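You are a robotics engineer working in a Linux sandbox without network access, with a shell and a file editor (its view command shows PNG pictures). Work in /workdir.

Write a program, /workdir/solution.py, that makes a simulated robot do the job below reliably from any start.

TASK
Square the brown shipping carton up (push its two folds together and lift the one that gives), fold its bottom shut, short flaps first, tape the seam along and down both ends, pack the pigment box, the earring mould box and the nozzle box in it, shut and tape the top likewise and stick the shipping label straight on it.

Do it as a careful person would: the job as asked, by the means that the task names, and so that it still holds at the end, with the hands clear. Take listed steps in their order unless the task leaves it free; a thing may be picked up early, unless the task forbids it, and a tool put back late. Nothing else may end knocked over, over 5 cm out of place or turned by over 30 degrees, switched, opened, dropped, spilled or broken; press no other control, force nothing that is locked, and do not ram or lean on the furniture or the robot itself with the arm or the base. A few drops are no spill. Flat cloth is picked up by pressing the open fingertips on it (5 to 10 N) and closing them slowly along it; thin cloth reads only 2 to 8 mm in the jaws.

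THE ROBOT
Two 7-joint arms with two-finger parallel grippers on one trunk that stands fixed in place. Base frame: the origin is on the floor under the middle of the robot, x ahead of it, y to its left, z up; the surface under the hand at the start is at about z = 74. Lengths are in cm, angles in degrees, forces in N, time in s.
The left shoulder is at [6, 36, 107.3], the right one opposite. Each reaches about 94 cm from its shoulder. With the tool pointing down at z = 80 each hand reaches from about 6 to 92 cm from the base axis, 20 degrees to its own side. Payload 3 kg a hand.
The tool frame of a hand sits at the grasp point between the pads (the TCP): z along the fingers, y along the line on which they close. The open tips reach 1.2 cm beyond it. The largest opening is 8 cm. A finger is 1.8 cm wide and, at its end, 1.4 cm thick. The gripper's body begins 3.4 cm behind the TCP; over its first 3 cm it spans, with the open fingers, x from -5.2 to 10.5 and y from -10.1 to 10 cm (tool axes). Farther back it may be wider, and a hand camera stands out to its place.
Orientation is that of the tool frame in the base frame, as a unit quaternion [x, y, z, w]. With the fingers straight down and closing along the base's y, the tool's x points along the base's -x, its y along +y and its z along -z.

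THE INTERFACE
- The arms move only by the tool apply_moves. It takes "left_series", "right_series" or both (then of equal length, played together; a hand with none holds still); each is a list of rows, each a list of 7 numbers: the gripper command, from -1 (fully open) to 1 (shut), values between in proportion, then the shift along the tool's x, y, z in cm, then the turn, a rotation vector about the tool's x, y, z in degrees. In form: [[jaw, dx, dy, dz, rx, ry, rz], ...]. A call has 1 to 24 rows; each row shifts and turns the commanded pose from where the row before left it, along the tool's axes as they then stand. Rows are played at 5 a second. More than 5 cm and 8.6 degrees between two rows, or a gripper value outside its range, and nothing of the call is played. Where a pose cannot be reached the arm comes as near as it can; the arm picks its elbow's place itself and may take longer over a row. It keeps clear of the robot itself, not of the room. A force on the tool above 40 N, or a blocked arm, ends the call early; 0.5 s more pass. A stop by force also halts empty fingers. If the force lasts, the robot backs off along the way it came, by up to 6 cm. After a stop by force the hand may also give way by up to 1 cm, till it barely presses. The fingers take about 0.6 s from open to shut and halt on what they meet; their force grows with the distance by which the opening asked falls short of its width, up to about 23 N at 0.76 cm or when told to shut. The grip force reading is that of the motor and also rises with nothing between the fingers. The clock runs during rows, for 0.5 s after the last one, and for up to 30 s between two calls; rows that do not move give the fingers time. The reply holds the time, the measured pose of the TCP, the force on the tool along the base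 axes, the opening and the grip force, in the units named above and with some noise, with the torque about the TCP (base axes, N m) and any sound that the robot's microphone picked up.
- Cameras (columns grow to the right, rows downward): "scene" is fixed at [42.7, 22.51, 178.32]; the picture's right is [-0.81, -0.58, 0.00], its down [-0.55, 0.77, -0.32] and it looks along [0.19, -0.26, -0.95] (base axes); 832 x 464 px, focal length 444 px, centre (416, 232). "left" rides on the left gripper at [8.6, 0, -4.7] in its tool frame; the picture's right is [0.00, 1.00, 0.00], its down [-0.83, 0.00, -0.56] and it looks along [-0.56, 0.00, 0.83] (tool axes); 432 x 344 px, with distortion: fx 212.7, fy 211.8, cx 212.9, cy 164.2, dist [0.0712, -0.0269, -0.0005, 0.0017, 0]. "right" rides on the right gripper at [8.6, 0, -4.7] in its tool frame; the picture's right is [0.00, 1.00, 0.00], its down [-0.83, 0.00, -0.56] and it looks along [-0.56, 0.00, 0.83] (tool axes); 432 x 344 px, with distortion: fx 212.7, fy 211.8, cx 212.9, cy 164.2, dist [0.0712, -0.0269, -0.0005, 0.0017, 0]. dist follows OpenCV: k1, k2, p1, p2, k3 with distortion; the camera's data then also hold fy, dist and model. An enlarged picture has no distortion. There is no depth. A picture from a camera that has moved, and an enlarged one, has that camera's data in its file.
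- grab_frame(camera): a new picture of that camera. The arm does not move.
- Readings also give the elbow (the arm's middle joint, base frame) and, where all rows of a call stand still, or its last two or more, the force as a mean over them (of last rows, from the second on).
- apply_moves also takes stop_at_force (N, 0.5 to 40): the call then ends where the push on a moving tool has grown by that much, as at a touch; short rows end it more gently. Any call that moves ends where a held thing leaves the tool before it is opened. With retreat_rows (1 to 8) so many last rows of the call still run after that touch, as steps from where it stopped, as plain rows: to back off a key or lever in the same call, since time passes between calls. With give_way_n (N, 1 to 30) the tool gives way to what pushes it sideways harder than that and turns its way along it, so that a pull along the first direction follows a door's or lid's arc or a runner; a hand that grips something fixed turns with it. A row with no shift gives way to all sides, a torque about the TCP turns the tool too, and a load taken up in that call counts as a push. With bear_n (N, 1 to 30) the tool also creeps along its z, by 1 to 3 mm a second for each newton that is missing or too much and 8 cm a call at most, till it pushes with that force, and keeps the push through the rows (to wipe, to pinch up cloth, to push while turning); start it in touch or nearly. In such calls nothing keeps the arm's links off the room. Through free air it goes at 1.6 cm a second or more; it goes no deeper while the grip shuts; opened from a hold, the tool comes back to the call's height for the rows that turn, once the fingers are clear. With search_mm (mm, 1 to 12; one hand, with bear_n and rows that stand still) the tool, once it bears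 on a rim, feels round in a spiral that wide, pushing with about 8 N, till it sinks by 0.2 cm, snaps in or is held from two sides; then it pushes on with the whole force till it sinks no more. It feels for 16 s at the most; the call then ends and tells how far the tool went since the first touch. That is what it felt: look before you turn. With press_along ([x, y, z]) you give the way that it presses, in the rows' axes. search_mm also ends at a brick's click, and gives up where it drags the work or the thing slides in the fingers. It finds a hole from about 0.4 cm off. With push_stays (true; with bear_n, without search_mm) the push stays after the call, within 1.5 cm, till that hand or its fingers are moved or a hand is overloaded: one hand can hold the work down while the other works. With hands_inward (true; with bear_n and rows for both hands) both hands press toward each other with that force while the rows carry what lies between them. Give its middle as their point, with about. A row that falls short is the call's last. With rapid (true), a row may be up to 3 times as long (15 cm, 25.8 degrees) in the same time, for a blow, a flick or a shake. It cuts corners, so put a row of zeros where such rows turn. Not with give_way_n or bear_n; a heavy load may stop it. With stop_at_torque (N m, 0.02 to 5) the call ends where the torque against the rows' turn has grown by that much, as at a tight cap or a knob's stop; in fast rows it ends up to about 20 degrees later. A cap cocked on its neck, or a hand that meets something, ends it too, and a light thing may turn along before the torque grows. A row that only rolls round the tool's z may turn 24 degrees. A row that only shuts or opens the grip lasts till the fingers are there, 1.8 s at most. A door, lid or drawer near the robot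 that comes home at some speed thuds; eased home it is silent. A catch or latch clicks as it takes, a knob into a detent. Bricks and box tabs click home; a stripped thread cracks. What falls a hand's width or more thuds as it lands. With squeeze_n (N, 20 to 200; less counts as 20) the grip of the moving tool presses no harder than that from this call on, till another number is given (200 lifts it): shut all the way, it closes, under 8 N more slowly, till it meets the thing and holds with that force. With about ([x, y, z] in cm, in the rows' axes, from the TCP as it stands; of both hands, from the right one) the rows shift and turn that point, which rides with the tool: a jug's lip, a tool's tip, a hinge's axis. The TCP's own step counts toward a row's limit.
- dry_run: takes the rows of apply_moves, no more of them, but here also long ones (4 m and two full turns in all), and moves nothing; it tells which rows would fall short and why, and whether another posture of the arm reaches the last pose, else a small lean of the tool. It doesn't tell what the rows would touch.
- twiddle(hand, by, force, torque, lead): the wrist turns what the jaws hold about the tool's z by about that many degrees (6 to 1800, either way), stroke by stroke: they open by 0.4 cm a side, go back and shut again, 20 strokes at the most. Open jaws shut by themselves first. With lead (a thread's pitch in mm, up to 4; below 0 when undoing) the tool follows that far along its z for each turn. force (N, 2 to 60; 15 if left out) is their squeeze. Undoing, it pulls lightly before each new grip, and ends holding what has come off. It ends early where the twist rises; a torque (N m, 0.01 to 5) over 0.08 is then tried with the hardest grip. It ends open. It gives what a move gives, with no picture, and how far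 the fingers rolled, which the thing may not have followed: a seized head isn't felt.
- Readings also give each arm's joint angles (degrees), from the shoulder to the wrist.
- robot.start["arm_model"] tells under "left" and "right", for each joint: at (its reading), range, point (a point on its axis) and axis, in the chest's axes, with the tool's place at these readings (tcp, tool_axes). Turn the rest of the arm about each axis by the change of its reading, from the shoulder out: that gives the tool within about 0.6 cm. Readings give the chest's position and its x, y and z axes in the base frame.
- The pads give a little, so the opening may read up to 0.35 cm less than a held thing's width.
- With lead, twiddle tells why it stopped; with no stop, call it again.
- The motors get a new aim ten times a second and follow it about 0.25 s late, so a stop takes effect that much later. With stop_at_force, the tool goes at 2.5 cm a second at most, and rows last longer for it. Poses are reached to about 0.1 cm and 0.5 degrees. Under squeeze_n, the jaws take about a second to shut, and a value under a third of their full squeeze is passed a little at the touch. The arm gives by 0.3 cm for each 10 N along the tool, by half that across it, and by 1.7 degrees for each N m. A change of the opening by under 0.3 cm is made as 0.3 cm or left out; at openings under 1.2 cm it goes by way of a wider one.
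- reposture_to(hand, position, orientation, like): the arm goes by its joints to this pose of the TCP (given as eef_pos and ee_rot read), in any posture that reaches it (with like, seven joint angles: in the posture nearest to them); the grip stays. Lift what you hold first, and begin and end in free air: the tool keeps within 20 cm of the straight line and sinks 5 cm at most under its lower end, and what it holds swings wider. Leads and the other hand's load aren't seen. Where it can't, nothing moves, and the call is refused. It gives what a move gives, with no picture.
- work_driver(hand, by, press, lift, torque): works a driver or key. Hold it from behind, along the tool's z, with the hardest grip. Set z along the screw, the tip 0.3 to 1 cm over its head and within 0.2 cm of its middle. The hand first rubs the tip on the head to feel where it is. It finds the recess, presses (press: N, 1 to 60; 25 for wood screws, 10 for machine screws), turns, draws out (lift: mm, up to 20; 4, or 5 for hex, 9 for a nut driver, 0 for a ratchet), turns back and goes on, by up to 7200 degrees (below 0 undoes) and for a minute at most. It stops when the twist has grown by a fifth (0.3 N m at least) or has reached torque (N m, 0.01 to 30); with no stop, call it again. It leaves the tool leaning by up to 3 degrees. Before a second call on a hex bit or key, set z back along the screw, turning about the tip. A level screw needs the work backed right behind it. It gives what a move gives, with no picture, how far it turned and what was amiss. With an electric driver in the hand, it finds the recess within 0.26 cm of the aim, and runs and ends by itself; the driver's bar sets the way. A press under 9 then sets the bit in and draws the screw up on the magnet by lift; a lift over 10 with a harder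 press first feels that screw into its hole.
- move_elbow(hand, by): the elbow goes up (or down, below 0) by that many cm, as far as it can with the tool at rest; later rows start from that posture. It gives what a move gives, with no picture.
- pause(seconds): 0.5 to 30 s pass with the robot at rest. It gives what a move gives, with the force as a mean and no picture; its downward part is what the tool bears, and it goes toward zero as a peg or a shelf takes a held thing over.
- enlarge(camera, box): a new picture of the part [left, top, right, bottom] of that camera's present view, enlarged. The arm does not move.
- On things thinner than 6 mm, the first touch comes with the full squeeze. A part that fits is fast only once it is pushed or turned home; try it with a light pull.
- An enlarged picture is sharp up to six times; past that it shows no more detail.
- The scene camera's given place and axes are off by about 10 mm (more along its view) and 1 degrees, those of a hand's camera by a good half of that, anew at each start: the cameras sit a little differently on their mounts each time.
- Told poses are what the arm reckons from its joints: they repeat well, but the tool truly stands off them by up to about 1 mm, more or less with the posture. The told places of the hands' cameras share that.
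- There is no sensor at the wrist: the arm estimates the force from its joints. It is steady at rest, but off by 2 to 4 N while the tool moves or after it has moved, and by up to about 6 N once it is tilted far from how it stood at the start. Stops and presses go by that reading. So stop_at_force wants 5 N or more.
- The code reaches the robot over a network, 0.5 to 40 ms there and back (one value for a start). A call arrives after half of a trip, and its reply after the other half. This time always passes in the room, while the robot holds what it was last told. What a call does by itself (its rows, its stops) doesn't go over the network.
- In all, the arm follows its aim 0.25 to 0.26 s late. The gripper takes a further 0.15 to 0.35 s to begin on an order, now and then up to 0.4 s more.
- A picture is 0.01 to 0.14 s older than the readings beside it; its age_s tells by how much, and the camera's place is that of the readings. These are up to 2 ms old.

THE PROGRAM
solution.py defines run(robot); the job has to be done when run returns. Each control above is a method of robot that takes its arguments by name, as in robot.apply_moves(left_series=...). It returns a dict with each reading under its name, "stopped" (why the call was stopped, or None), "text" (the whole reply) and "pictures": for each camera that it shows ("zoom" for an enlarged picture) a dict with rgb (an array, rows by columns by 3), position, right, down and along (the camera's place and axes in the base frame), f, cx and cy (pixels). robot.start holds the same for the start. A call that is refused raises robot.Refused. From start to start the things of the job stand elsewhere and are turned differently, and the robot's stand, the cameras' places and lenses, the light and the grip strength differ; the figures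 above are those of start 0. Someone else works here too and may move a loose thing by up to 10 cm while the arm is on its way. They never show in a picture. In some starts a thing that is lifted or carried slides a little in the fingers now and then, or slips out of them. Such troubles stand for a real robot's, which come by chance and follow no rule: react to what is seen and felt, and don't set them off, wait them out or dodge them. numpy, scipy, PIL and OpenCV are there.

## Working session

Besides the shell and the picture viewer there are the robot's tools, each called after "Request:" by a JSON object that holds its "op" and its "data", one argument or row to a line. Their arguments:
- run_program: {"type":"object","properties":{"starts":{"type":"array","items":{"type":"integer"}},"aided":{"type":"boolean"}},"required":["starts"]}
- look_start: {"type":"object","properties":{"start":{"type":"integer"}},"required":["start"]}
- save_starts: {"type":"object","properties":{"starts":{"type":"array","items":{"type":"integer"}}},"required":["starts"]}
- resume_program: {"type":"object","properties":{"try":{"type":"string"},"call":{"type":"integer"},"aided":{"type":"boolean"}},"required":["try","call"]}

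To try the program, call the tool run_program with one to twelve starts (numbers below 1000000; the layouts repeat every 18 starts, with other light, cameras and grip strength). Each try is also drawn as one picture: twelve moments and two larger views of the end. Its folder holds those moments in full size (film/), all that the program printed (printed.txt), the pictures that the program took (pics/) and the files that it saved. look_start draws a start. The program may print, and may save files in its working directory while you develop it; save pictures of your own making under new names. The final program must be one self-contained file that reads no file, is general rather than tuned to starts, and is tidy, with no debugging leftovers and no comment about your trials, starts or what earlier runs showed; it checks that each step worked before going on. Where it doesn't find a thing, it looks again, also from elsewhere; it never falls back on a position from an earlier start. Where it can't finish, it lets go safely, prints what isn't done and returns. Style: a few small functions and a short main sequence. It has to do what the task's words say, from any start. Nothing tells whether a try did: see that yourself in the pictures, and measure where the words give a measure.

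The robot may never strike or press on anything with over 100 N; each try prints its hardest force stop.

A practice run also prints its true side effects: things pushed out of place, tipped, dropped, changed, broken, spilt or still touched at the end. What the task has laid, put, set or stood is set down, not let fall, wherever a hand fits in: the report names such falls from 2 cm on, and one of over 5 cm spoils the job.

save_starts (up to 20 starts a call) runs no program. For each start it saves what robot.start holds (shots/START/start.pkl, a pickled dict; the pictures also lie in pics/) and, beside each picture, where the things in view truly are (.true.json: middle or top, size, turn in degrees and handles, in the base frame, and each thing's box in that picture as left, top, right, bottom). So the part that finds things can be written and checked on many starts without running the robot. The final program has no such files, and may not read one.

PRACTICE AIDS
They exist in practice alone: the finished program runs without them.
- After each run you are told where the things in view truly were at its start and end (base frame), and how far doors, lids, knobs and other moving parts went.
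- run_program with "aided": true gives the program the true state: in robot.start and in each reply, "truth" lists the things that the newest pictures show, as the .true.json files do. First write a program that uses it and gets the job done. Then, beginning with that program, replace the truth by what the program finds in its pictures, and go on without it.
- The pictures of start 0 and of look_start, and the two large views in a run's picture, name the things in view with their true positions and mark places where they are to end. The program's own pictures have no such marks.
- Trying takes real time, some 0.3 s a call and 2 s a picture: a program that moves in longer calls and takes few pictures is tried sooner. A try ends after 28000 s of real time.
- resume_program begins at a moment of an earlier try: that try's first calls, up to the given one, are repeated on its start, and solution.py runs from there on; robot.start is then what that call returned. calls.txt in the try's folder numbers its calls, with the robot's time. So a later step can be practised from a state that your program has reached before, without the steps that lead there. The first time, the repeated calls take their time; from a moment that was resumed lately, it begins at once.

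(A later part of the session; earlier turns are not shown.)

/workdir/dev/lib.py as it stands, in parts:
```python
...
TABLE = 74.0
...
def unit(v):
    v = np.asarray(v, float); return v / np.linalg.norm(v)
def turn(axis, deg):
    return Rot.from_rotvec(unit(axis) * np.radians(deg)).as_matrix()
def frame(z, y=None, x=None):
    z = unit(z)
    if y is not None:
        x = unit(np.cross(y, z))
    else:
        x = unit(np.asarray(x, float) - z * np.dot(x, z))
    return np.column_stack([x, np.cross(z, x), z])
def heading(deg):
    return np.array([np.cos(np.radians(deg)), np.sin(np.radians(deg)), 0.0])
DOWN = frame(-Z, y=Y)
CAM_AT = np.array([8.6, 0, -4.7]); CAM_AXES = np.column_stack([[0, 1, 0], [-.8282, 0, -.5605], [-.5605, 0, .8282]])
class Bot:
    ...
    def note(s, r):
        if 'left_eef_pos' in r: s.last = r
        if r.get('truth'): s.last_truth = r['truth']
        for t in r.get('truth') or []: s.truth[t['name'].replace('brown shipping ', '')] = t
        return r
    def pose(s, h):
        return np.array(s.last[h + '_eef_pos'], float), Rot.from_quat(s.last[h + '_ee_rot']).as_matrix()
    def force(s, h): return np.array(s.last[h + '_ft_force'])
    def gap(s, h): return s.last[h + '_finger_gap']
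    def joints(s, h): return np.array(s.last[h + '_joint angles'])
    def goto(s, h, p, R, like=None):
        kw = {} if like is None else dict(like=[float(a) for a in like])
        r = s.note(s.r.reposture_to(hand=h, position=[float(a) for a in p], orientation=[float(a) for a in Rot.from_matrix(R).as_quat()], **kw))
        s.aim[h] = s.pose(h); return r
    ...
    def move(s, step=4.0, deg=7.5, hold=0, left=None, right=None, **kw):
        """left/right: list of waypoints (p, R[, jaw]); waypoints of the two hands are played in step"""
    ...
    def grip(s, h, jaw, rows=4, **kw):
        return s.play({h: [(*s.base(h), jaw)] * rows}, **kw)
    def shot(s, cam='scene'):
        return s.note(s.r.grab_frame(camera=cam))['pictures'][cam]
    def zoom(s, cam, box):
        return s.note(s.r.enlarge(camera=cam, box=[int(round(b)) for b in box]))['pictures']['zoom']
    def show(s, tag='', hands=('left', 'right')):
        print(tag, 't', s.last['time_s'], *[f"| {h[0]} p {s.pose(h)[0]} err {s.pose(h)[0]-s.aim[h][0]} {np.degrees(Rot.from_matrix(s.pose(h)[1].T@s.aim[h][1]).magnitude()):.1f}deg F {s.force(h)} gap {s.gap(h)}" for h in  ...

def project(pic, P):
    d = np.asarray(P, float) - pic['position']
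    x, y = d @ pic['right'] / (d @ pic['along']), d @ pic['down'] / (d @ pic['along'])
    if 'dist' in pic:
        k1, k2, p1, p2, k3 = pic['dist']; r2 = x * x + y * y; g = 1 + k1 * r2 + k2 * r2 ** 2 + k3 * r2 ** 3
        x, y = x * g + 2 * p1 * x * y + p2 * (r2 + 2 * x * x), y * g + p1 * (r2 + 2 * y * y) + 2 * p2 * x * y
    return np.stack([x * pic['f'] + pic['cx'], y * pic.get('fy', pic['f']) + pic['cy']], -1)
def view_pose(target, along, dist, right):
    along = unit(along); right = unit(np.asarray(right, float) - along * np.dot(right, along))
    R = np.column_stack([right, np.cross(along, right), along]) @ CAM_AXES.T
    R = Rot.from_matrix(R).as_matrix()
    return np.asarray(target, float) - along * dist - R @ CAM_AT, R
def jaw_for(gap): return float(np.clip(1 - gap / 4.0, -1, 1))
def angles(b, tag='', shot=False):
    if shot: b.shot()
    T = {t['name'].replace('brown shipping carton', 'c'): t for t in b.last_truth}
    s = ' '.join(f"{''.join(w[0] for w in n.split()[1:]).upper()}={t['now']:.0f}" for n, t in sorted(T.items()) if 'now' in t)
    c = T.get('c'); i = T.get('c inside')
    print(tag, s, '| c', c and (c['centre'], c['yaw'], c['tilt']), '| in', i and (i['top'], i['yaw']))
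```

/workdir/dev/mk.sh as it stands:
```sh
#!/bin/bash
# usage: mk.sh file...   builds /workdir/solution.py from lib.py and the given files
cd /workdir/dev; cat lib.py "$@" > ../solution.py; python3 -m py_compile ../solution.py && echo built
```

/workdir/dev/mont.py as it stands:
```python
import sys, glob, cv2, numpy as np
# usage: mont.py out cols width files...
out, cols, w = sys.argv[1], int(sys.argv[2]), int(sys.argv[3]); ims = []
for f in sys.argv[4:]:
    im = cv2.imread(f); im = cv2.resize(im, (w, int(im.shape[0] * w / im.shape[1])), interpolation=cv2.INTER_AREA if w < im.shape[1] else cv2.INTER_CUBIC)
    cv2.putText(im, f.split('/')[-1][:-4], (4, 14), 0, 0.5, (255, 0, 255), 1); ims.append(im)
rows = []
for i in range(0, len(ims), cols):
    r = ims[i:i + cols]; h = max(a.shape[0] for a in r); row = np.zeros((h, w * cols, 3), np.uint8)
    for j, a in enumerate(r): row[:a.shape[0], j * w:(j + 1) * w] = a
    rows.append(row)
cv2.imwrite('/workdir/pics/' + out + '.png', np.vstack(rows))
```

Request:
{"op": "run_program", "data": {
  "starts": [0],
  "aided": true
}}

```text
start 0: the program ran to its end; ended at 26 s after 21 calls; force stops 0; side effects: po carton is still touched; po carton back is still touched; po carton left is still touched; picture: runs/009_start0/film.png
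truly, at the start (base frame, cm): brown shipping carton middle [59.3, -1.7, 74.2], turned -77.0 degrees; pigment box middle [82.2, -18.5, 75.7], turned 136.0 degrees; brown shipping carton inside top [55.0, -2.7, 81.3], turned -77.0 degrees; earring mould box middle [79.6, -34.5, 75.5], turned -104.0 degrees; nozzle box middle [77.2, 0.9, 75.4], turned -175.0 degrees; shipping label middle [67.2, 40.7, 81.5], turned -118.0 degrees; brown shipping carton back bottom flap middle [54.0, -17.3, 75.1], turned to 0.0 degrees (shut 90.0, open 0.0); brown shipping carton back wall middle [62.4, -15.4, 75.1], turned to 178.0 degrees (shut 90.0, open 0.0); brown shipping carton back top flap middle [70.8, -13.5, 75.1], turned to 0.0 degrees (shut 90.0, open 0.0); red tape gun middle [63.8, 21.2, 76.9], turned 4.0 degrees; brown shipping carton front bottom flap middle [50.9, -3.6, 74.2], turned to 0.0 degrees (shut 90.0, open 0.0); brown shipping carton left bottom flap middle [50.6, -0.6, 74.8], turned to 0.0 degrees (shut 90.0, open 0.0); brown shipping carton left wall middle [58.7, 1.2, 74.8], turned to 2.0 degrees (shut 90.0, open 0.0); brown shipping carton left top flap middle [66.7, 3.0, 74.8], turned to 0.0 degrees (shut 90.0, open 0.0); brown shipping carton front top flap middle [67.8, 0.2, 74.2], turned to 0.0 degrees (shut 90.0, open 0.0); label feeder middle [70.3, 39.0, 77.7], turned -118.0 degrees
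truly, at the end (base frame, cm): brown shipping carton middle [59.4, -1.8, 74.2], turned -77.0 degrees; pigment box middle [82.2, -18.5, 75.7], turned 136.0 degrees; brown shipping carton inside top [55.1, -2.8, 81.3], turned -77.0 degrees; earring mould box middle [79.6, -34.5, 75.5], turned -104.0 degrees; nozzle box middle [77.2, 0.9, 75.4], turned -175.0 degrees; shipping label middle [67.2, 40.7, 81.5], turned -118.0 degrees; brown shipping carton left wall middle [58.8, 1.1, 74.8], turned to 2.0 degrees (shut 90.0, open 0.0); brown shipping carton right wall middle [63.3, -18.4, 74.4], turned to 2.0 degrees (shut 90.0, open 0.0); brown shipping carton back wall middle [62.6, -15.4, 75.1], turned to 178.0 degrees (shut 90.0, open 0.0); brown shipping carton left top flap middle [66.8, 3.0, 74.8], turned to 0.0 degrees (shut 90.0, open 0.0); brown shipping carton left bottom flap middle [50.7, -0.7, 74.8], turned to 0.0 degrees (shut 90.0, open 0.0); brown shipping carton right bottom flap middle [55.2, -20.2, 74.4], turned to -0.0 degrees (shut 90.0, open 0.0); brown shipping carton right top flap middle [71.3, -16.5, 74.4], turned to -0.0 degrees (shut 90.0, open 0.0); brown shipping carton front top flap middle [67.9, 0.1, 74.2], turned to 0.0 degrees (shut 90.0, open 0.0); brown shipping carton front bottom flap middle [51.0, -3.7, 74.2], turned to 0.0 degrees (shut 90.0, open 0.0); brown shipping carton back bottom flap middle [54.2, -17.4, 75.1], turned to 0.0 degrees (shut 90.0, open 0.0)
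truly, parts that move: brown shipping carton back bottom flap turns from 90 (shut) to 0 (open) degrees: 0 at the start, 0 to 0 on the way, 0 at the end; brown shipping carton back wall turns from 90 (shut) to 0 (open) degrees: 178 at the start, 177.7 to 178 on the way, 178 at the end; brown shipping carton back top flap turns from 90 (shut) to 0 (open) degrees: 0 at the start, 0 to 0 on the way, 0 at the end; brown shipping carton front bottom flap turns from 90 (shut) to 0 (open) degrees: 0 at the start, 0 to 0 on the way, 0 at the end; brown shipping carton left bottom flap turns from 90 (shut) to 0 (open) degrees: 0 at the start, 0 to 0 on the way, 0 at the end; brown shipping carton left wall turns from 90 (shut) to 0 (open) degrees: 2 at the start, 2 to 2.3 on the way, 2 at the end; brown shipping carton left top flap turns from 90 (shut) to 0 (open) degrees: 0 at the start, 0 to 0 on the way, 0 at the end; brown shipping carton front top flap turns from 90 (shut) to 0 (open) degrees: 0 at the start, 0 to 0 on the way, 0 at the end
at R 24.54 0.86 L -10.50 0.32 FR -1.5 1.2 FL -1.1 -1.3 LW 2.0 tilt 0
0 R 24.00 0.85 L -10.01 0.31 FR 1.7 0.8 FL -1.1 -0.2 LW 2.0 tilt 0
0.2 R 24.01 0.88 L -9.97 0.28 FR 4.8 0.5 FL -5.3 -0.4 LW 2.0 tilt 0
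0.4 R 24.04 0.90 L -9.91 0.28 FR 8.2 0.6 FL -7.5 0.0 LW 2.0 tilt 0
0.6 R 24.05 0.89 L -9.86 0.27 FR 12.3 2.4 FL -11.6 1.7 LW 2.0 tilt 0
0.8 R 24.09 0.99 L -9.83 0.27 FR 15.4 0.8 FL -16.3 2.0 LW 2.3 tilt 0
at R 24.46 0.70 L -10.47 0.29 FR -1.4 1.4 FL 0.4 0.8 LW 2.0 tilt 0
0 R 24.06 0.69 L -9.99 0.34 FR -0.6 1.9 FL -1.6 0.5 LW 2.0 tilt 0
0.2 R 24.05 0.71 L -9.96 0.30 FR 4.0 1.8 FL -6.1 0.5 LW 2.0 tilt 0
0.4 R 24.05 0.68 L -9.94 0.27 FR 7.5 1.9 FL -10.4 1.3 LW 2.0 tilt 0
0.6 R 24.10 0.79 L -9.89 0.28 FR 11.3 1.5 FL -13.7 1.3 LW 2.0 tilt 0
0.8 R 24.12 0.81 L -9.86 0.28 FR 14.0 1.7 FL -18.7 2.6 LW 2.0 tilt 0
at R 24.48 1.06 L -10.46 0.39 FR -1.9 1.7 FL -0.4 -0.4 LW 2.0 tilt 0
0 R 24.02 1.05 L -9.99 0.41 FR -0.0 0.8 FL -0.1 -0.7 LW 2.0 tilt 0
0.2 R 24.03 1.07 L -9.94 0.40 FR 4.5 0.7 FL -4.2 0.2 LW 2.0 tilt 0
0.4 R 24.03 1.07 L -9.89 0.40 FR 7.6 1.0 FL -7.9 0.4 LW 2.0 tilt 0
0.6 R 24.08 1.06 L -9.84 0.39 FR 11.2 0.8 FL -11.3 1.9 LW 2.0 tilt 0
0.8 R 24.09 1.07 L -9.81 0.39 FR 15.1 1.1 FL -16.0 2.4 LW 2.0 tilt 0
 BBF=0 BTF=0 BW=178 FBF=0 FTF=0 LBF=0 LTF=0 LW=2 | c ([59.4, -1.8, 74.2], -77.0, 0) | in ([55.1, -2.8, 81.3], -77.0)
```

```bash
cd /workdir/dev; cat > e3.py <<'EOF'
def run(robot):
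    b = Bot(robot)
    c = np.array(b.truth['carton']['centre']); c[2] = TABLE; u = heading(b.truth['carton']['yaw']); v = np.cross(Z, u)
    j = jaw_for(5.5); EDGE = np.array([-0.9, 0, 1.2])
    LW = lambda: b.truth['carton left wall']['now']
    def log(tag):
        T = b.truth; eR = b.pose('right')[0] + b.pose('right')[1]@EDGE - c; eL = b.pose('left')[0] + b.pose('left')[1]@EDGE - c
        print(tag, 'R %.1f %.1f L %.1f %.1f' % (eR@u, eR[2], eL@u, eL[2]), 'FR %.1f %.1f FL %.1f %.1f' % (b.force('right')@u, b.force('right')[2], b.force('left')@u, b.force('left')[2]), 'LW', LW(), 'tilt', T['carton']['tilt'])
    def L(du, z, tilt=8): R = turn(v, -tilt)@frame(-Z, x=-u); return c + (du-10)*u + z*Z - R@EDGE, R, j
    def Rr(du, z, tilt=15): R = turn(v, tilt)@frame(-Z, x=u); return c + (24+du)*u + z*Z - R@EDGE, R, j
    def RA(f, k, s=0, tilt=15, dz=0): f = np.radians(f); return Rr(14*np.cos(f)-14-k+s, .37+14*np.sin(f)+dz, tilt)
    b.move(left=[L(-1, 15), L(-1, 2)], right=[Rr(1, 15), Rr(1, 2)])
    b.shot()
    b.move(left=L(-.5, .35), right=RA(2, -.5), step=1)
    for k in (.4, .6, .8, 1.0, 1.2):
        b.move(left=L(k, .35), right=RA(2, k), step=.3)
        b.move(left=L(k, .35), right=RA(8, k), step=.3, hold=2); log(k)
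        if LW() > 5: break
    for f, k in [(15, .5), (25, .4), (35, .3), (45, .3)]:
        b.move(left=L(k, .35), right=RA(f, k), step=.5, hold=2); log('arc %d' % f)
    for f, k, s, t, tr in [(55, .3, 3, 12, 10), (65, .3, 6, 18, 5), (75, .3, 8, 24, 0), (85, .3, 9, 27, 0)]:
        b.move(left=L(k+s, .2+1.8*np.sin(np.radians(t)), t), right=RA(f, k, s, tr, -.3), step=.5, hold=2); log('arc %d' % f)
    angles(b, shot=True)
    for f in (80, 75, 70, 65, 60, 50, 40):
        b.move(right=RA(f, -.3, s, 0, -.3), step=.5, hold=2); log('back %d' % f)
    b.note(robot.pause(seconds=10)); log('paused')
    angles(b, shot=True)
EOF
./mk.sh e3.py
```

```text
built
```

Request:
{"op": "run_program", "data": {
  "starts": [0],
  "aided": true
}}

```text
start 0: the program ran to its end; ended at 49 s after 25 calls; force stops 0; side effects: po carton right is still touched; po carton back is still touched; po carton left is still touched; picture: runs/010_start0/film.png
truly, at the start (base frame, cm): brown shipping carton middle [59.3, -1.7, 74.2], turned -77.0 degrees; pigment box middle [82.2, -18.5, 75.7], turned 136.0 degrees; brown shipping carton inside top [55.0, -2.7, 81.3], turned -77.0 degrees; earring mould box middle [79.6, -34.5, 75.5], turned -104.0 degrees; nozzle box middle [77.2, 0.9, 75.4], turned -175.0 degrees; shipping label middle [67.2, 40.7, 81.5], turned -118.0 degrees; brown shipping carton back bottom flap middle [54.0, -17.3, 75.1], turned to 0.0 degrees (shut 90.0, open 0.0); brown shipping carton back wall middle [62.4, -15.4, 75.1], turned to 178.0 degrees (shut 90.0, open 0.0); brown shipping carton back top flap middle [70.8, -13.5, 75.1], turned to 0.0 degrees (shut 90.0, open 0.0); red tape gun middle [63.8, 21.2, 76.9], turned 4.0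 degrees; brown shipping carton front bottom flap middle [50.9, -3.6, 74.2], turned to 0.0 degrees (shut 90.0, open 0.0); brown shipping carton left bottom flap middle [50.6, -0.6, 74.8], turned to 0.0 degrees (shut 90.0, open 0.0); brown shipping carton left wall middle [58.7, 1.2, 74.8], turned to 2.0 degrees (shut 90.0, open 0.0); brown shipping carton left top flap middle [66.7, 3.0, 74.8], turned to 0.0 degrees (shut 90.0, open 0.0); brown shipping carton front top flap middle [67.8, 0.2, 74.2], turned to 0.0 degrees (shut 90.0, open 0.0); label feeder middle [70.3, 39.0, 77.7], turned -118.0 degrees
truly, at the end (base frame, cm): brown shipping carton middle [61.2, -10.6, 74.2], turned -77.0 degrees; pigment box middle [82.2, -18.5, 75.7], turned 136.0 degrees; brown shipping carton inside top [56.9, -11.7, 81.3], turned -77.0 degrees; earring mould box middle [79.6, -34.5, 75.5], turned -104.0 degrees; nozzle box middle [77.2, 0.9, 75.4], turned -175.0 degrees; shipping label middle [67.2, 40.7, 81.5], turned -118.0 degrees; brown shipping carton left wall middle [60.2, -6.1, 78.9], turned to 38.4 degrees (shut 90.0, open 0.0); brown shipping carton right wall middle [64.8, -25.8, 78.6], turned to 38.3 degrees (shut 90.0, open 0.0); brown shipping carton left top flap middle [68.2, -4.2, 78.9], turned to 0.0 degrees (shut 90.0, open 0.0); brown shipping carton back wall middle [63.7, -21.3, 83.2], turned to 141.7 degrees (shut 90.0, open 0.0); brown shipping carton left bottom flap middle [52.1, -8.0, 78.9], turned to 0.0 degrees (shut 90.0, open 0.0); brown shipping carton right top flap middle [72.8, -23.9, 78.6], turned to -0.0 degrees (shut 90.0, open 0.0); brown shipping carton right bottom flap middle [56.7, -27.7, 78.6], turned to -0.0 degrees (shut 90.0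, open 0.0); brown shipping carton back top flap middle [72.1, -19.3, 83.2], turned to 0.0 degrees (shut 90.0, open 0.0); brown shipping carton front top flap middle [69.6, -8.7, 74.2], turned to 0.0 degrees (shut 90.0, open 0.0); brown shipping carton back bottom flap middle [55.3, -23.3, 83.2], turned to 0.0 degrees (shut 90.0, open 0.0)
truly, parts that move: brown shipping carton back bottom flap turns from 90 (shut) to 0 (open) degrees: 0 at the start, 0 to 0 on the way, 0 at the end; brown shipping carton back wall turns from 90 (shut) to 0 (open) degrees: 178 at the start, 85 to 178 on the way, 141.7 at the end; brown shipping carton back top flap turns from 90 (shut) to 0 (open) degrees: 0 at the start, 0 to 0 on the way, 0 at the end; brown shipping carton front bottom flap turns from 90 (shut) to 0 (open) degrees: 0 at the start, 0 to 0.2 on the way, 0.1 at the end; brown shipping carton left bottom flap turns from 90 (shut) to 0 (open) degrees: 0 at the start, 0 to 0 on the way, 0 at the end; brown shipping carton left wall turns from 90 (shut) to 0 (open) degrees: 2 at the start, 2 to 95.1 on the way, 38.4 at the end; brown shipping carton left top flap turns from 90 (shut) to 0 (open) degrees: 0 at the start, 0 to 0 on the way, 0 at the end; brown shipping carton front top flap turns from 90 (shut) to 0 (open) degrees: 0 at the start, 0 to 0 on the way, 0 at the end
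0.4 R 23.9 2.3 L -10.0 0.3 FR 9.5 -1.9 FL -9.5 1.5 LW 2.0 tilt 2
0.6 R 23.9 2.4 L -9.9 0.3 FR 13.0 -0.2 FL -12.8 1.8 LW 8.2 tilt 0
arc 15 R 23.5 4.0 L -9.9 0.3 FR 11.5 0.3 FL -10.9 1.8 LW 15.1 tilt 0
arc 25 R 22.7 6.4 L -9.9 0.3 FR 8.8 -0.4 FL -8.9 0.9 LW 25.4 tilt 0
arc 35 R 21.5 8.5 L -10.0 0.3 FR 5.7 1.8 FL -7.4 0.3 LW 35.5 tilt 0
arc 45 R 19.9 10.4 L -10.0 0.3 FR 5.8 5.5 FL -7.4 0.2 LW 45.8 tilt 0
arc 55 R 21.0 11.9 L -7.0 0.4 FR 6.1 5.2 FL -10.4 -1.1 LW 55.8 tilt 1
arc 65 R 21.8 13.2 L -4.0 0.6 FR 3.5 5.3 FL -7.2 1.1 LW 66.9 tilt 1
arc 75 R 21.6 13.9 L -2.0 0.8 FR 5.4 4.9 FL -8.7 -2.6 LW 77.7 tilt 2
arc 85 R 20.1 14.4 L -0.9 0.9 FR 6.0 6.2 FL -9.2 -3.2 LW 95.1 tilt 2
 BBF=0 BTF=0 BW=85 FBF=0 FTF=0 LBF=0 LTF=0 LW=95 RTF=-0 | c ([61.8, -12.3, 74.5], -77.0, 2) | in ([57.5, -13.6, 81.7], -77.0)
back 80 R 21.7 14.4 L -0.7 0.9 FR -1.5 7.9 FL -0.9 -0.5 LW 86.5 tilt 0
back 75 R 23.0 14.2 L -0.7 0.9 FR -0.1 12.3 FL -0.8 -0.4 LW 81.5 tilt 0
back 70 R 24.3 13.9 L -0.7 1.0 FR 2.9 14.6 FL -0.6 -0.5 LW 75.9 tilt 0
back 65 R 25.5 13.6 L -0.7 1.0 FR 2.7 14.9 FL -0.7 -0.4 LW 70.7 tilt 0
back 60 R 26.4 12.5 L -0.7 1.0 FR 2.2 7.6 FL -1.8 -0.8 LW 59.7 tilt 0
back 50 R 28.4 11.0 L -0.7 1.0 FR 2.2 3.3 FL -2.0 -0.6 LW 49.3 tilt 0
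back 40 R 30.1 9.1 L -0.7 1.0 FR 1.0 2.4 FL -1.4 -0.8 LW 38.4 tilt 0
paused R 30.1 9.1 L -0.7 1.0 FR 0.8 2.4 FL -2.1 -1.1 LW 38.4 tilt 0
 BBF=0 BTF=0 BW=142 FBF=0 FTF=0 LBF=0 LTF=0 LW=38 | c ([61.2, -10.6, 74.2], -77.0, 0) | in ([56.9, -11.7, 81.3], -77.0)
```

```bash
cd /workdir/dev; sed -n 14,18p ../runs/010_start0/calls.txt; cat > e4.py <<'EOF'
def run(robot):
    b = Bot(robot); j = jaw_for(5.5); b.jaw = {'left': j, 'right': j}
    u = heading(b.truth['carton']['yaw']); v = np.cross(Z, u); EDGE = np.array([-0.9, 0, 1.2])
    LW = lambda: b.truth['carton left wall']['now']
    def log(tag):
        T = b.truth
        print(tag, 'FR %.1f %.1f FL %.1f %.1f' % (b.force('right')@u, b.force('right')[2], b.force('left')@u, b.force('left')[2]), 'LW', LW(), 'tilt', T['carton']['tilt'], T['carton']['centre'])
    def RA(f, k, tilt=0, dz=0):
        f = np.radians(f); R = turn(v, tilt)@frame(-Z, x=u)
        return c + (10+14*np.cos(f)-k)*u + (.37+14*np.sin(f)+dz)*Z - R@EDGE, R, j
    log('start')
    p, R = b.aim['right']
    b.move(right=[(p+.5*u+1*Z, R), (p+1*u+5*Z, R)], step=.5, hold=2); log('released')
    for k in range(2):
        b.note(robot.pause(seconds=5)); log('paused')
    b.aim['right'] = b.pose('right')
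    b.move(left=(b.aim['left'][0]-.5*u, None), hold=2); b.aim['left'] = b.pose('left'); log('left off')
    b.shot()
    b.move(left=(b.aim['left'][0]+.5*u, None))
    for top in (100, 110, 120):
        c = np.array(b.truth['carton']['centre']); c[2] = TABLE; f = LW()
        b.move(right=[RA(f, -1, dz=3), RA(f, -1, dz=0.1)], step=1)
        for g in list(np.arange(f, top, 10))+[top]:
            b.move(right=RA(g, .2, dz=0.1), step=.7, hold=2); log('  push %d' % g)
        p, R = b.aim['right']
        b.move(right=[(p+.5*u+1*Z, R), (p+1*u+5*Z, R)], step=.5, hold=2); log('released')
    b.shot()
EOF
./mk.sh e4.py
```

```text
14 25.2 s apply_moves
15 26.7 s apply_moves
16 26.7 s grab_frame
17 28.4 s apply_moves
18 29.9 s apply_moves
built
```

Request:
{"op": "resume_program", "data": {
  "try": "010_start0",
  "call": 15,
  "aided": true
}}

```text
start 0: the program ran to its end; ended at 91 s after 30 calls; force stops 3, the hardest at 46 N; side effects: none; picture: runs/011_start0/film.png
truly, at the start (base frame, cm): brown shipping carton middle [59.3, -1.7, 74.2], turned -77.0 degrees; pigment box middle [82.2, -18.5, 75.7], turned 136.0 degrees; brown shipping carton inside top [55.0, -2.7, 81.3], turned -77.0 degrees; earring mould box middle [79.6, -34.5, 75.5], turned -104.0 degrees; nozzle box middle [77.2, 0.9, 75.4], turned -175.0 degrees; shipping label middle [67.2, 40.7, 81.5], turned -118.0 degrees; brown shipping carton back bottom flap middle [54.0, -17.3, 75.1], turned to 0.0 degrees (shut 90.0, open 0.0); brown shipping carton back wall middle [62.4, -15.4, 75.1], turned to 178.0 degrees (shut 90.0, open 0.0); brown shipping carton back top flap middle [70.8, -13.5, 75.1], turned to 0.0 degrees (shut 90.0, open 0.0); red tape gun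 middle [63.8, 21.2, 76.9], turned 4.0 degrees; brown shipping carton front bottom flap middle [50.9, -3.6, 74.2], turned to 0.0 degrees (shut 90.0, open 0.0); brown shipping carton left bottom flap middle [50.6, -0.6, 74.8], turned to 0.0 degrees (shut 90.0, open 0.0); brown shipping carton left wall middle [58.7, 1.2, 74.8], turned to 2.0 degrees (shut 90.0, open 0.0); brown shipping carton left top flap middle [66.7, 3.0, 74.8], turned to 0.0 degrees (shut 90.0, open 0.0); brown shipping carton front top flap middle [67.8, 0.2, 74.2], turned to 0.0 degrees (shut 90.0, open 0.0); label feeder middle [70.3, 39.0, 77.7], turned -118.0 degrees
truly, at the end (base frame, cm): brown shipping carton middle [61.6, -13.7, 74.2], turned -80.0 degrees; pigment box middle [82.2, -18.5, 75.7], turned 136.0 degrees; earring mould box middle [79.6, -34.5, 75.5], turned -104.0 degrees; nozzle box middle [77.2, 0.9, 75.4], turned -175.0 degrees; shipping label middle [67.2, 40.7, 81.5], turned -118.0 degrees; brown shipping carton left wall middle [59.9, -4.7, 81.3], turned to 80.8 degrees (shut 90.0, open 0.0); brown shipping carton back wall middle [62.0, -15.8, 88.4], turned to 99.2 degrees (shut 90.0, open 0.0); brown shipping carton back top flap middle [70.4, -14.3, 88.4], turned to 0.1 degrees (shut 90.0, open 0.0); brown shipping carton left bottom flap middle [51.8, -6.2, 81.3], turned to 0.0 degrees (shut 90.0, open 0.0); brown shipping carton left top flap middle [68.0, -3.3, 81.3], turned to 0.0 degrees (shut 90.0, open 0.0); brown shipping carton back bottom flap middle [53.5, -17.4, 88.4], turned to 0.1 degrees (shut 90.0, open 0.0); brown shipping carton right wall middle [63.6, -24.8, 81.3], turned to 80.8 degrees (shut 90.0, open 0.0); brown shipping carton right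 top flap middle [71.7, -23.3, 81.2], turned to -0.0 degrees (shut 90.0, open 0.0); brown shipping carton front bottom flap middle [53.1, -15.2, 74.3], turned to 1.2 degrees (shut 90.0, open 0.0); brown shipping carton front top flap middle [70.0, -12.1, 74.3], turned to 1.2 degrees (shut 90.0, open 0.0); brown shipping carton right bottom flap middle [55.5, -26.2, 81.2], turned to -0.0 degrees (shut 90.0, open 0.0)
truly, parts that move: brown shipping carton back bottom flap turns from 90 (shut) to 0 (open) degrees: 0 at the start, 0 to 0.1 on the way, 0.1 at the end; brown shipping carton back wall turns from 90 (shut) to 0 (open) degrees: 178 at the start, 45 to 178 on the way, 99.2 at the end; brown shipping carton back top flap turns from 90 (shut) to 0 (open) degrees: 0 at the start, 0 to 0.1 on the way, 0.1 at the end; brown shipping carton front bottom flap turns from 90 (shut) to 0 (open) degrees: 0 at the start, 0 to 1.2 on the way, 1.2 at the end; brown shipping carton left bottom flap turns from 90 (shut) to 0 (open) degrees: 0 at the start, 0 to 0 on the way, 0 at the end; brown shipping carton left wall turns from 90 (shut) to 0 (open) degrees: 2 at the start, 2 to 135 on the way, 80.8 at the end; brown shipping carton left top flap turns from 90 (shut) to 0 (open) degrees: 0 at the start, 0 to 0 on the way, 0 at the end; brown shipping carton front top flap turns from 90 (shut) to 0 (open) degrees: 0 at the start, 0 to 1.2 on the way, 1.2 at the end
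start FR 6.0 6.2 FL -9.2 -3.2 LW 95.1 tilt 2 [61.8, -12.3, 74.5]
released FR -0.7 -1.1 FL -1.3 -1.4 LW 72.0 tilt 13 [61.6, -11.6, 76.5]
paused FR -0.8 -1.1 FL -1.4 -1.4 LW 72.0 tilt 13 [61.6, -11.6, 76.5]
paused FR -0.7 -1.1 FL -1.4 -1.7 LW 72.0 tilt 13 [61.6, -11.5, 76.5]
left off FR -1.5 -1.3 FL -1.2 -2.0 LW 40.1 tilt 0 [61.4, -11.4, 74.2]
  push 40 FR 1.0 -0.9 FL -0.5 -1.9 LW 40.1 tilt 0 [61.3, -11.2, 74.2]
  push 50 FR -0.4 -1.4 FL -0.6 -1.8 LW 40.4 tilt 0 [61.2, -10.9, 74.2]
  push 60 FR 1.1 -0.1 FL -0.7 -1.9 LW 40.4 tilt 0 [61.2, -10.9, 74.2]
  push 70 FR 1.5 -0.7 FL -0.6 -1.8 LW 40.4 tilt 0 [61.2, -10.9, 74.2]
  push 80 FR 1.3 -0.4 FL -0.7 -2.0 LW 40.4 tilt 0 [61.2, -10.9, 74.2]
  push 90 FR -0.2 -0.2 FL -0.8 -2.0 LW 40.4 tilt 0 [61.2, -10.9, 74.2]
  push 100 FR -0.4 -1.0 FL -0.6 -2.0 LW 40.4 tilt 0 [61.2, -10.9, 74.2]
released FR -0.8 -2.0 FL -1.0 -2.0 LW 40.4 tilt 0 [61.2, -10.9, 74.2]
  push 40 FR 0.5 -0.8 FL -0.7 -0.7 LW 40.5 tilt 0 [61.2, -10.8, 74.2]
  push 50 FR -0.1 -0.1 FL -1.7 0.1 LW 50.6 tilt 0 [61.2, -10.9, 74.2]
  push 60 FR 1.5 -1.9 FL -1.5 0.0 LW 60.7 tilt 0 [61.2, -11.0, 74.2]
  push 70 FR 2.1 1.0 FL -2.4 -0.2 LW 71.0 tilt 0 [61.2, -11.0, 74.2]
  push 80 FR 2.1 -0.2 FL -4.1 -1.0 LW 81.0 tilt 0 [61.2, -11.1, 74.2]
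  push 90 FR 5.3 -0.3 FL -5.4 -1.1 LW 103.1 tilt 1 [61.9, -14.1, 74.4]
  push 100 FR 10.5 1.1 FL -10.3 -1.5 LW 120.0 tilt 1 [62.3, -15.9, 75.6]
  push 110 FR 12.0 -0.3 FL -11.0 -1.7 LW 135.0 tilt 7 [62.1, -15.1, 77.3]
released FR 3.0 -1.6 FL -4.2 -1.8 LW 119.0 tilt 7 [62.1, -15.5, 79.5]
  stopped: stopped in row 8 (right hand): the force on the tool passed its limit at 45 N (the readings are from after the stop); the commanded pose is now the measured one
  stopped: stopped in row 5 (right hand): the force on the tool passed its limit at 44 N (the readings are from after the stop); the commanded pose is now the measured one
  push 119 FR -0.1 4.8 FL 1.0 -0.8 LW 85.5 tilt 0 [61.6, -13.7, 74.2]
  stopped: stopped in row 6 (right hand): the force on the tool passed its limit at 46 N (the readings are from after the stop); the commanded pose is now the measured one
  push 120 FR -0.8 4.9 FL -0.1 -1.1 LW 86.6 tilt 0 [61.6, -13.7, 74.2]
released FR -2.0 -2.7 FL -0.3 -0.9 LW 80.8 tilt 0 [61.6, -13.7, 74.2]
```

```bash
cd /workdir/dev; cat > vt.py <<'EOF'
import json, cv2, numpy as np
from lib import *
def load(path):
    d = json.load(open(path[:-4] + '.json')); d = {k: (np.array(v) if isinstance(v, list) else v) for k, v in d.items()}
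    d['rgb'] = cv2.imread(path)[:, :, ::-1].copy(); return d
def ortho(pic, origin, ex, ey, xr, yr, ppc=30):
    xs = np.arange(xr[0], xr[1], 1 / ppc); ys = np.arange(yr[1], yr[0], -1 / ppc)
    P = origin + xs[None, :, None] * ex + ys[:, None, None] * ey
    m = project(pic, P).astype(np.float32)
    return cv2.remap(pic['rgb'], m[..., 0], m[..., 1], cv2.INTER_CUBIC)
def grid(im, xr, yr, ppc=30, step=2):
    im = im.copy()
    for x in range(int(np.ceil(xr[0] / step) * step), int(xr[1]) + 1, step):
        X_ = int((x - xr[0]) * ppc); cv2.line(im, (X_, 0), (X_, im.shape[0]), (0, 255, 255), 1); cv2.putText(im, str(x), (X_ + 2, 12), 0, .4, (0, 0, 255), 1)
    for y in range(int(np.ceil(yr[0] / step) * step), int(yr[1]) + 1, step):
        Y_ = int((yr[1] - y) * ppc); cv2.line(im, (0, Y_), (im.shape[1], Y_), (0, 255, 255), 1); cv2.putText(im, str(y), (2, Y_ - 2), 0, .4, (0, 0, 255), 1)
    return im
def save(name, im): cv2.imwrite('/workdir/pics/' + name + '.png', np.ascontiguousarray(im[:, :, ::-1]))
def ray(pic, px):
    x, y = (px[0] - pic['cx']) / pic['f'], (px[1] - pic['cy']) / pic.get('fy', pic['f'])
    if 'dist' in pic:
        x, y = cv2.undistortPoints(np.array([[[x, y]]], float), np.eye(3), np.array(pic['dist'], float))[0, 0]
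    return pic['along'] + x * pic['right'] + y * pic['down']
def hit(pic, px, z):
    d = ray(pic, px); return pic['position'] + d * (z - pic['position'][2]) / d[2]
def tri(obs):
    A = np.zeros((3, 3)); B = np.zeros(3)
    for pic, px in obs:
        d = unit(ray(pic, px)); M = np.eye(3) - np.outer(d, d); A += M; B += M @ pic['position']
    return np.linalg.solve(A, B)
EOF
python3 -c "
from vt import *
p1=load('../runs/003_start0/pics/007_zoom.png'); p2=load('../runs/003_start0/pics/015_zoom.png'); p3=load('../runs/003_start0/pics/025_zoom.png'); p4=load('../runs/003_start0/pics/014_left.png'); p5=load('../runs/003_start0/pics/024_left.png')
g=np.array([63.8,21.2,74]); G=np.column_stack([heading(4),heading(94),Z]); k=432/520
f=lambda P: G.T@(P-g)
print('roller top',f(tri([(p1,(204*k,392*k)),(p2,(206*k,(532-414)*k)),(p3,((1276-1040)*k,(688-414)*k))])))
print('blade top',f(tri([(p2,(249*k,(596-414)*k)),(p3,((1356-1040)*k,(656-414)*k))])))
print('blade root top',f(tri([(p2,(277*k,(569-414)*k)),(p3,((1322-1040)*k,(638-414)*k))])))
print('hub top',f(tri([(p1,(270*k,246*k)),(p4,((1425-1040)*k,213*k)),(p5,((847-520)*k,(526-414)*k))])))
xr,yr=(-17,17),(-8,8)
save('m',np.vstack([grid(ortho(p1,g+z*Z,G[:,0],G[:,1],xr,yr),xr,yr) for z in (5.4,3.6)]))
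"
```

```text
roller top [14.17 -5.39  5.09]
blade top [13.2  -2.93  4.98]
blade root top [12.38 -3.97  4.94]
hub top [3.42 0.47 5.37]
```

View /workdir/pics/m.png

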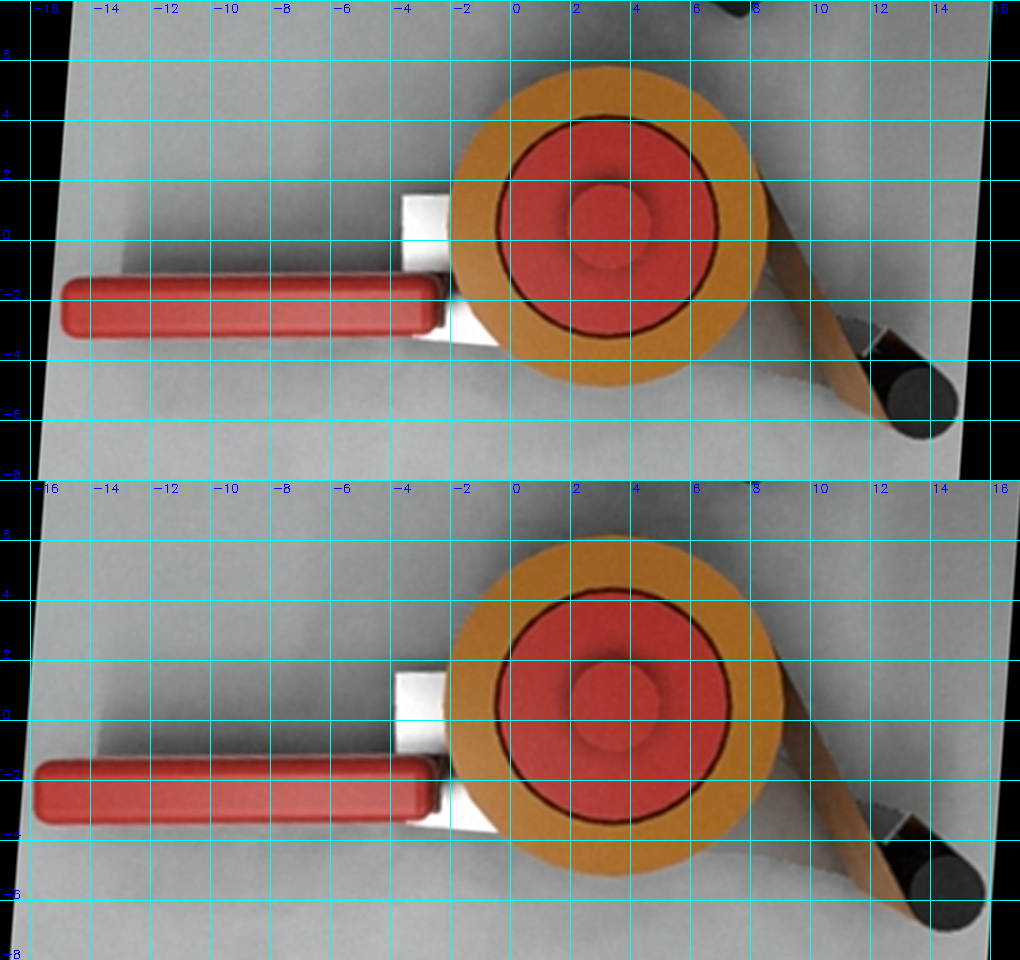

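```bash
cd /workdir
cd dev; cat > e5.py <<'EOF'
def run(robot):
    b = Bot(robot); T = b.truth
    g = np.array(T['red tape gun']['centre']); a = heading(T['red tape gun']['yaw']); c = np.cross(Z, a)
    def log(tag):
        t = T['red tape gun']; p, R = b.pose('left')
        print(tag, 'gun in tool', R.T@(np.array(t['centre'])-p), R.T@(np.array(t['handles'][0])-p), 'tilt', t['tilt'], 'F', b.force('left'), 'M', b.last['left_wrist_torque'], 'gap', b.gap('left'), b.last['left_gripper_force'])
    b.goto('right', [45,-40,105], DOWN)
    R = frame(-Z, x=-a); p = g - 4.2*a - 1.85*c
    b.move(left=[(p+15*Z, R, jaw_for(4.5)), (p+5*Z, R)]); b.shot('left')
    b.move(left=(p, R), step=1.5, hold=2); log('down')
    b.grip('left', 1, 5); log('grip')
    b.move(left=(p+3*Z, R), step=.5, hold=3); log('lift3')
    b.move(left=(p+12*Z, R), step=1.5, hold=3); log('lift12')
    b.note(robot.pause(seconds=5)); log('pause'); b.shot(); b.shot('left')
    R2 = turn(c, 90)@R
    b.move(left=[(p+30*Z, R)], step=2.5)
    R2 = turn(c, 80)@R
    print(R2)
EOF
./mk.sh e5.py
```

```text
built
```

Request:
{"op": "run_program", "data": {
  "starts": [0],
  "aided": true
}}

```text
start 0: the program ran to its end; ended at 20 s after 11 calls; force stops 0; side effects: po gun is still touched; picture: runs/012_start0/film.png
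truly, at the start (base frame, cm): brown shipping carton middle [59.3, -1.7, 74.2], turned -77.0 degrees; pigment box middle [82.2, -18.5, 75.7], turned 136.0 degrees; brown shipping carton inside top [55.0, -2.7, 81.3], turned -77.0 degrees; earring mould box middle [79.6, -34.5, 75.5], turned -104.0 degrees; nozzle box middle [77.2, 0.9, 75.4], turned -175.0 degrees; shipping label middle [67.2, 40.7, 81.5], turned -118.0 degrees; brown shipping carton back bottom flap middle [54.0, -17.3, 75.1], turned to 0.0 degrees (shut 90.0, open 0.0); brown shipping carton back wall middle [62.4, -15.4, 75.1], turned to 178.0 degrees (shut 90.0, open 0.0); brown shipping carton back top flap middle [70.8, -13.5, 75.1], turned to 0.0 degrees (shut 90.0, open 0.0); red tape gun middle [63.8, 21.2, 76.9], turned 4.0 degrees; brown shipping carton front bottom flap middle [50.9, -3.6, 74.2], turned to 0.0 degrees (shut 90.0, open 0.0); brown shipping carton left bottom flap middle [50.6, -0.6, 74.8], turned to 0.0 degrees (shut 90.0, open 0.0); brown shipping carton left wall middle [58.7, 1.2, 74.8], turned to 2.0 degrees (shut 90.0, open 0.0); brown shipping carton left top flap middle [66.7, 3.0, 74.8], turned to 0.0 degrees (shut 90.0, open 0.0); brown shipping carton front top flap middle [67.8, 0.2, 74.2], turned to 0.0 degrees (shut 90.0, open 0.0); label feeder middle [70.3, 39.0, 77.7], turned -118.0 degrees
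truly, at the end (base frame, cm): pigment box middle [82.2, -18.5, 75.7], turned 136.0 degrees; earring mould box middle [79.6, -34.5, 75.5], turned -104.0 degrees; nozzle box middle [77.2, 0.9, 75.4], turned -175.0 degrees; shipping label middle [67.2, 40.7, 81.5], turned -118.0 degrees; red tape gun middle [63.5, 21.1, 105.5], turned 4.0 degrees; brown shipping carton left top flap middle [66.7, 3.0, 74.8], turned to 0.0 degrees (shut 90.0, open 0.0); brown shipping carton left wall middle [58.7, 1.2, 74.8], turned to 2.0 degrees (shut 90.0, open 0.0); label feeder middle [70.3, 39.0, 77.7], turned -118.0 degrees; brown shipping carton right bottom flap middle [55.0, -20.1, 74.4], turned to -0.0 degrees (shut 90.0, open 0.0); brown shipping carton back bottom flap middle [54.0, -17.3, 75.1], turned to 0.0 degrees (shut 90.0, open 0.0); brown shipping carton front top flap middle [67.8, 0.2, 74.2], turned to 0.0 degrees (shut 90.0, open 0.0); brown shipping carton left bottom flap middle [50.6, -0.6, 74.8], turned to 0.0 degrees (shut 90.0, open 0.0); brown shipping carton front bottom flap middle [50.9, -3.6, 74.2], turned to 0.0 degrees (shut 90.0, open 0.0); brown shipping carton back wall middle [62.4, -15.4, 75.1], turned to 178.0 degrees (shut 90.0, open 0.0)
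truly, parts that move: brown shipping carton back bottom flap turns from 90 (shut) to 0 (open) degrees: 0 at the start, 0 to 0 on the way, 0 at the end; brown shipping carton back wall turns from 90 (shut) to 0 (open) degrees: 178 at the start, 178 to 178 on the way, 178 at the end; brown shipping carton back top flap turns from 90 (shut) to 0 (open) degrees: 0 at the start, 0 to 0 on the way, 0 at the end; brown shipping carton front bottom flap turns from 90 (shut) to 0 (open) degrees: 0 at the start, 0 to 0 on the way, 0 at the end; brown shipping carton left bottom flap turns from 90 (shut) to 0 (open) degrees: 0 at the start, 0 to 0 on the way, 0 at the end; brown shipping carton left wall turns from 90 (shut) to 0 (open) degrees: 2 at the start, 2 to 2 on the way, 2 at the end; brown shipping carton left top flap turns from 90 (shut) to 0 (open) degrees: 0 at the start, 0 to 0 on the way, 0 at the end; brown shipping carton front top flap turns from 90 (shut) to 0 (open) degrees: 0 at the start, 0 to 0 on the way, 0 at the end
down gun in tool [-4.17  1.82  0.02] [ 5.18 -0.03  0.02] tilt 0 F [ 0.   1.2 -0.8] M [-0.28, -0.04, 0.13] gap 4.5 0.1
grip gun in tool [-4.17  1.72  0.01] [ 5.17 -0.03  0.01] tilt 0 F [-1.   1.4  0.1] M [-0.11, -0.2, 0.26] gap 2.2 23.0
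lift3 gun in tool [-4.17  1.71  0.47] [ 5.19 -0.02 -0.41] tilt 5 F [-1.3 -1.1 -5.4] M [-0.08, 0.07, -0.07] gap 2.2 22.6
lift12 gun in tool [-3.98  1.75  1.4 ] [ 4.87 -0.02 -1.6 ] tilt 19 F [ 0.4  3.1 -5.5] M [-0.47, 0.07, 0.01] gap 2.2 22.7
pause gun in tool [-4.02  1.73  1.48] [ 4.83 -0.03 -1.53] tilt 19 F [-0.6  0.9 -4.2] M [-0.24, 0.11, 0.02] gap 2.2 22.7
[[-0.17 -0.07 -0.98]
 [-0.01  1.   -0.07]
 [ 0.98 -0.   -0.17]]
```

```bash
cd /workdir/dev; cat > gunlib.py <<'EOF'
ROLLER = np.array([14.15, -5.05, 0.0])
def gun_true(b, h='left'):
    """roller centre and gun axes (a, c, n) in the tool frame, from the truth"""
    t = b.truth['red tape gun']; p, R = b.pose(h)
    cen = R.T@(np.array(t['centre'])-p); d = cen - R.T@(np.array(t['handles'][0])-p)
    c = Y*np.sign(d[1]); a = unit(d - c*(d@c)); G = np.column_stack([a, c, np.cross(a, c)])
    return cen + G@ROLLER, G
def look_at(b, h, P, half):
    pic = b.shot(h); x, y = project(pic, P); return b.zoom(h, [max(0,x-half), max(0,y-half*.8), min(pic['rgb'].shape[1], x+half), min(pic['rgb'].shape[0], y+half*.8)])
def zoom_at(b, h, P, half):
    p, R = b.pose(h); A = R@CAM_AXES
    x, y = project(dict(position=p+R@CAM_AT, right=A[:,0], down=A[:,1], along=A[:,2], f=212.7, cx=213, cy=164), P)
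    x = np.clip(x, half, 432-half); y = np.clip(y, half*.8, 344-half*.8)
    return b.zoom(h, [x-half, y-half*.8, x+half, y+half*.8])
EOF
cat > e6.py <<'EOF'
def run(robot):
    b = Bot(robot); T = b.truth; b.jaw['left'] = 1; b.shot()
    c = np.array([59.3,-1.7,74]); u = heading(-77); v = np.cross(Z, u)
    r0, G0 = gun_true(b); print(r0, G0[:,0])
    def gp(s, z, th):
        G = turn(v, -th)@np.column_stack([-Z, u, -v]); R = G@G0.T
        return c + s*u + z*Z - R@r0, R, 1
    def log(tag):
        r, G = gun_true(b); p, R = b.pose('left'); w = p + R@r - c; F = b.force('left')
        print(tag, 'roller u,v,z', np.array([w@u, w@v, w[2]]), 'in tool', r, 'F', np.array([F@u, F@v, F[2]]), 'Mv %.2f' % (np.array(b.last['left_wrist_torque'])@v), 'gap', b.gap('left'), b.last['text'].count('sound') and [l for l in b.last['text'].split('\n') if 'sound' in l] or '')
    b.goto('right', *view_pose(c+12*u+2*Z, -u-0.75*Z+.35*v, 30, -v))
    b.move(left=gp(16, 14, -10), step=3, deg=6, hold=2); b.show('up', ['left']); print(b.joints('left')); b.shot(); log('up')
    r0, G0 = gun_true(b)
    b.move(left=gp(16, 3.5, -10), step=2, hold=3); log('near'); zoom_at(b, 'right', c+14*u+2*Z, 70)
    for z in (2.6, 2.4, 2.2, 2.0, 1.8):
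        b.move(left=gp(16, z, -10), step=.3, hold=3); log(z)
    zoom_at(b, 'right', c+14*u+2*Z, 70)
    for s in (15, 13, 10, 6):
        b.move(left=gp(s, z, -10), step=.6, hold=3); log('s %d' % s)
    zoom_at(b, 'right', c+12*u+2*Z, 70)
    for th in (10, 25, 35, 45):
        b.move(left=gp(s, z, th), step=.6, deg=3, hold=3); log('th %d' % th)
    zoom_at(b, 'right', c+10*u+2*Z, 70)
    for z in (3, 5, 8):
        b.move(left=gp(s, z, th), step=.5, hold=3); log('z %d' % z)
    zoom_at(b, 'right', c+10*u+3*Z, 70); look_at(b, 'scene', c+10*u, 100)
EOF
./mk.sh gunlib.py e6.py; python3 -c "
from lib import *
u=heading(-77); v=np.cross(Z,u); th=20
G=turn(v,-th)@np.column_stack([-Z,u,-v]); print(np.cos(np.radians(th))*G[:,0]+np.sin(np.radians(th))*G[:,1])"
```

```text
built
[ 0.14 -0.63 -0.77]
```

```bash
cd /workdir/dev; sed -i 's/turn(v, -th)/turn(v, th)/' e6.py; ./mk.sh gunlib.py e6.py
```

```text
built
```

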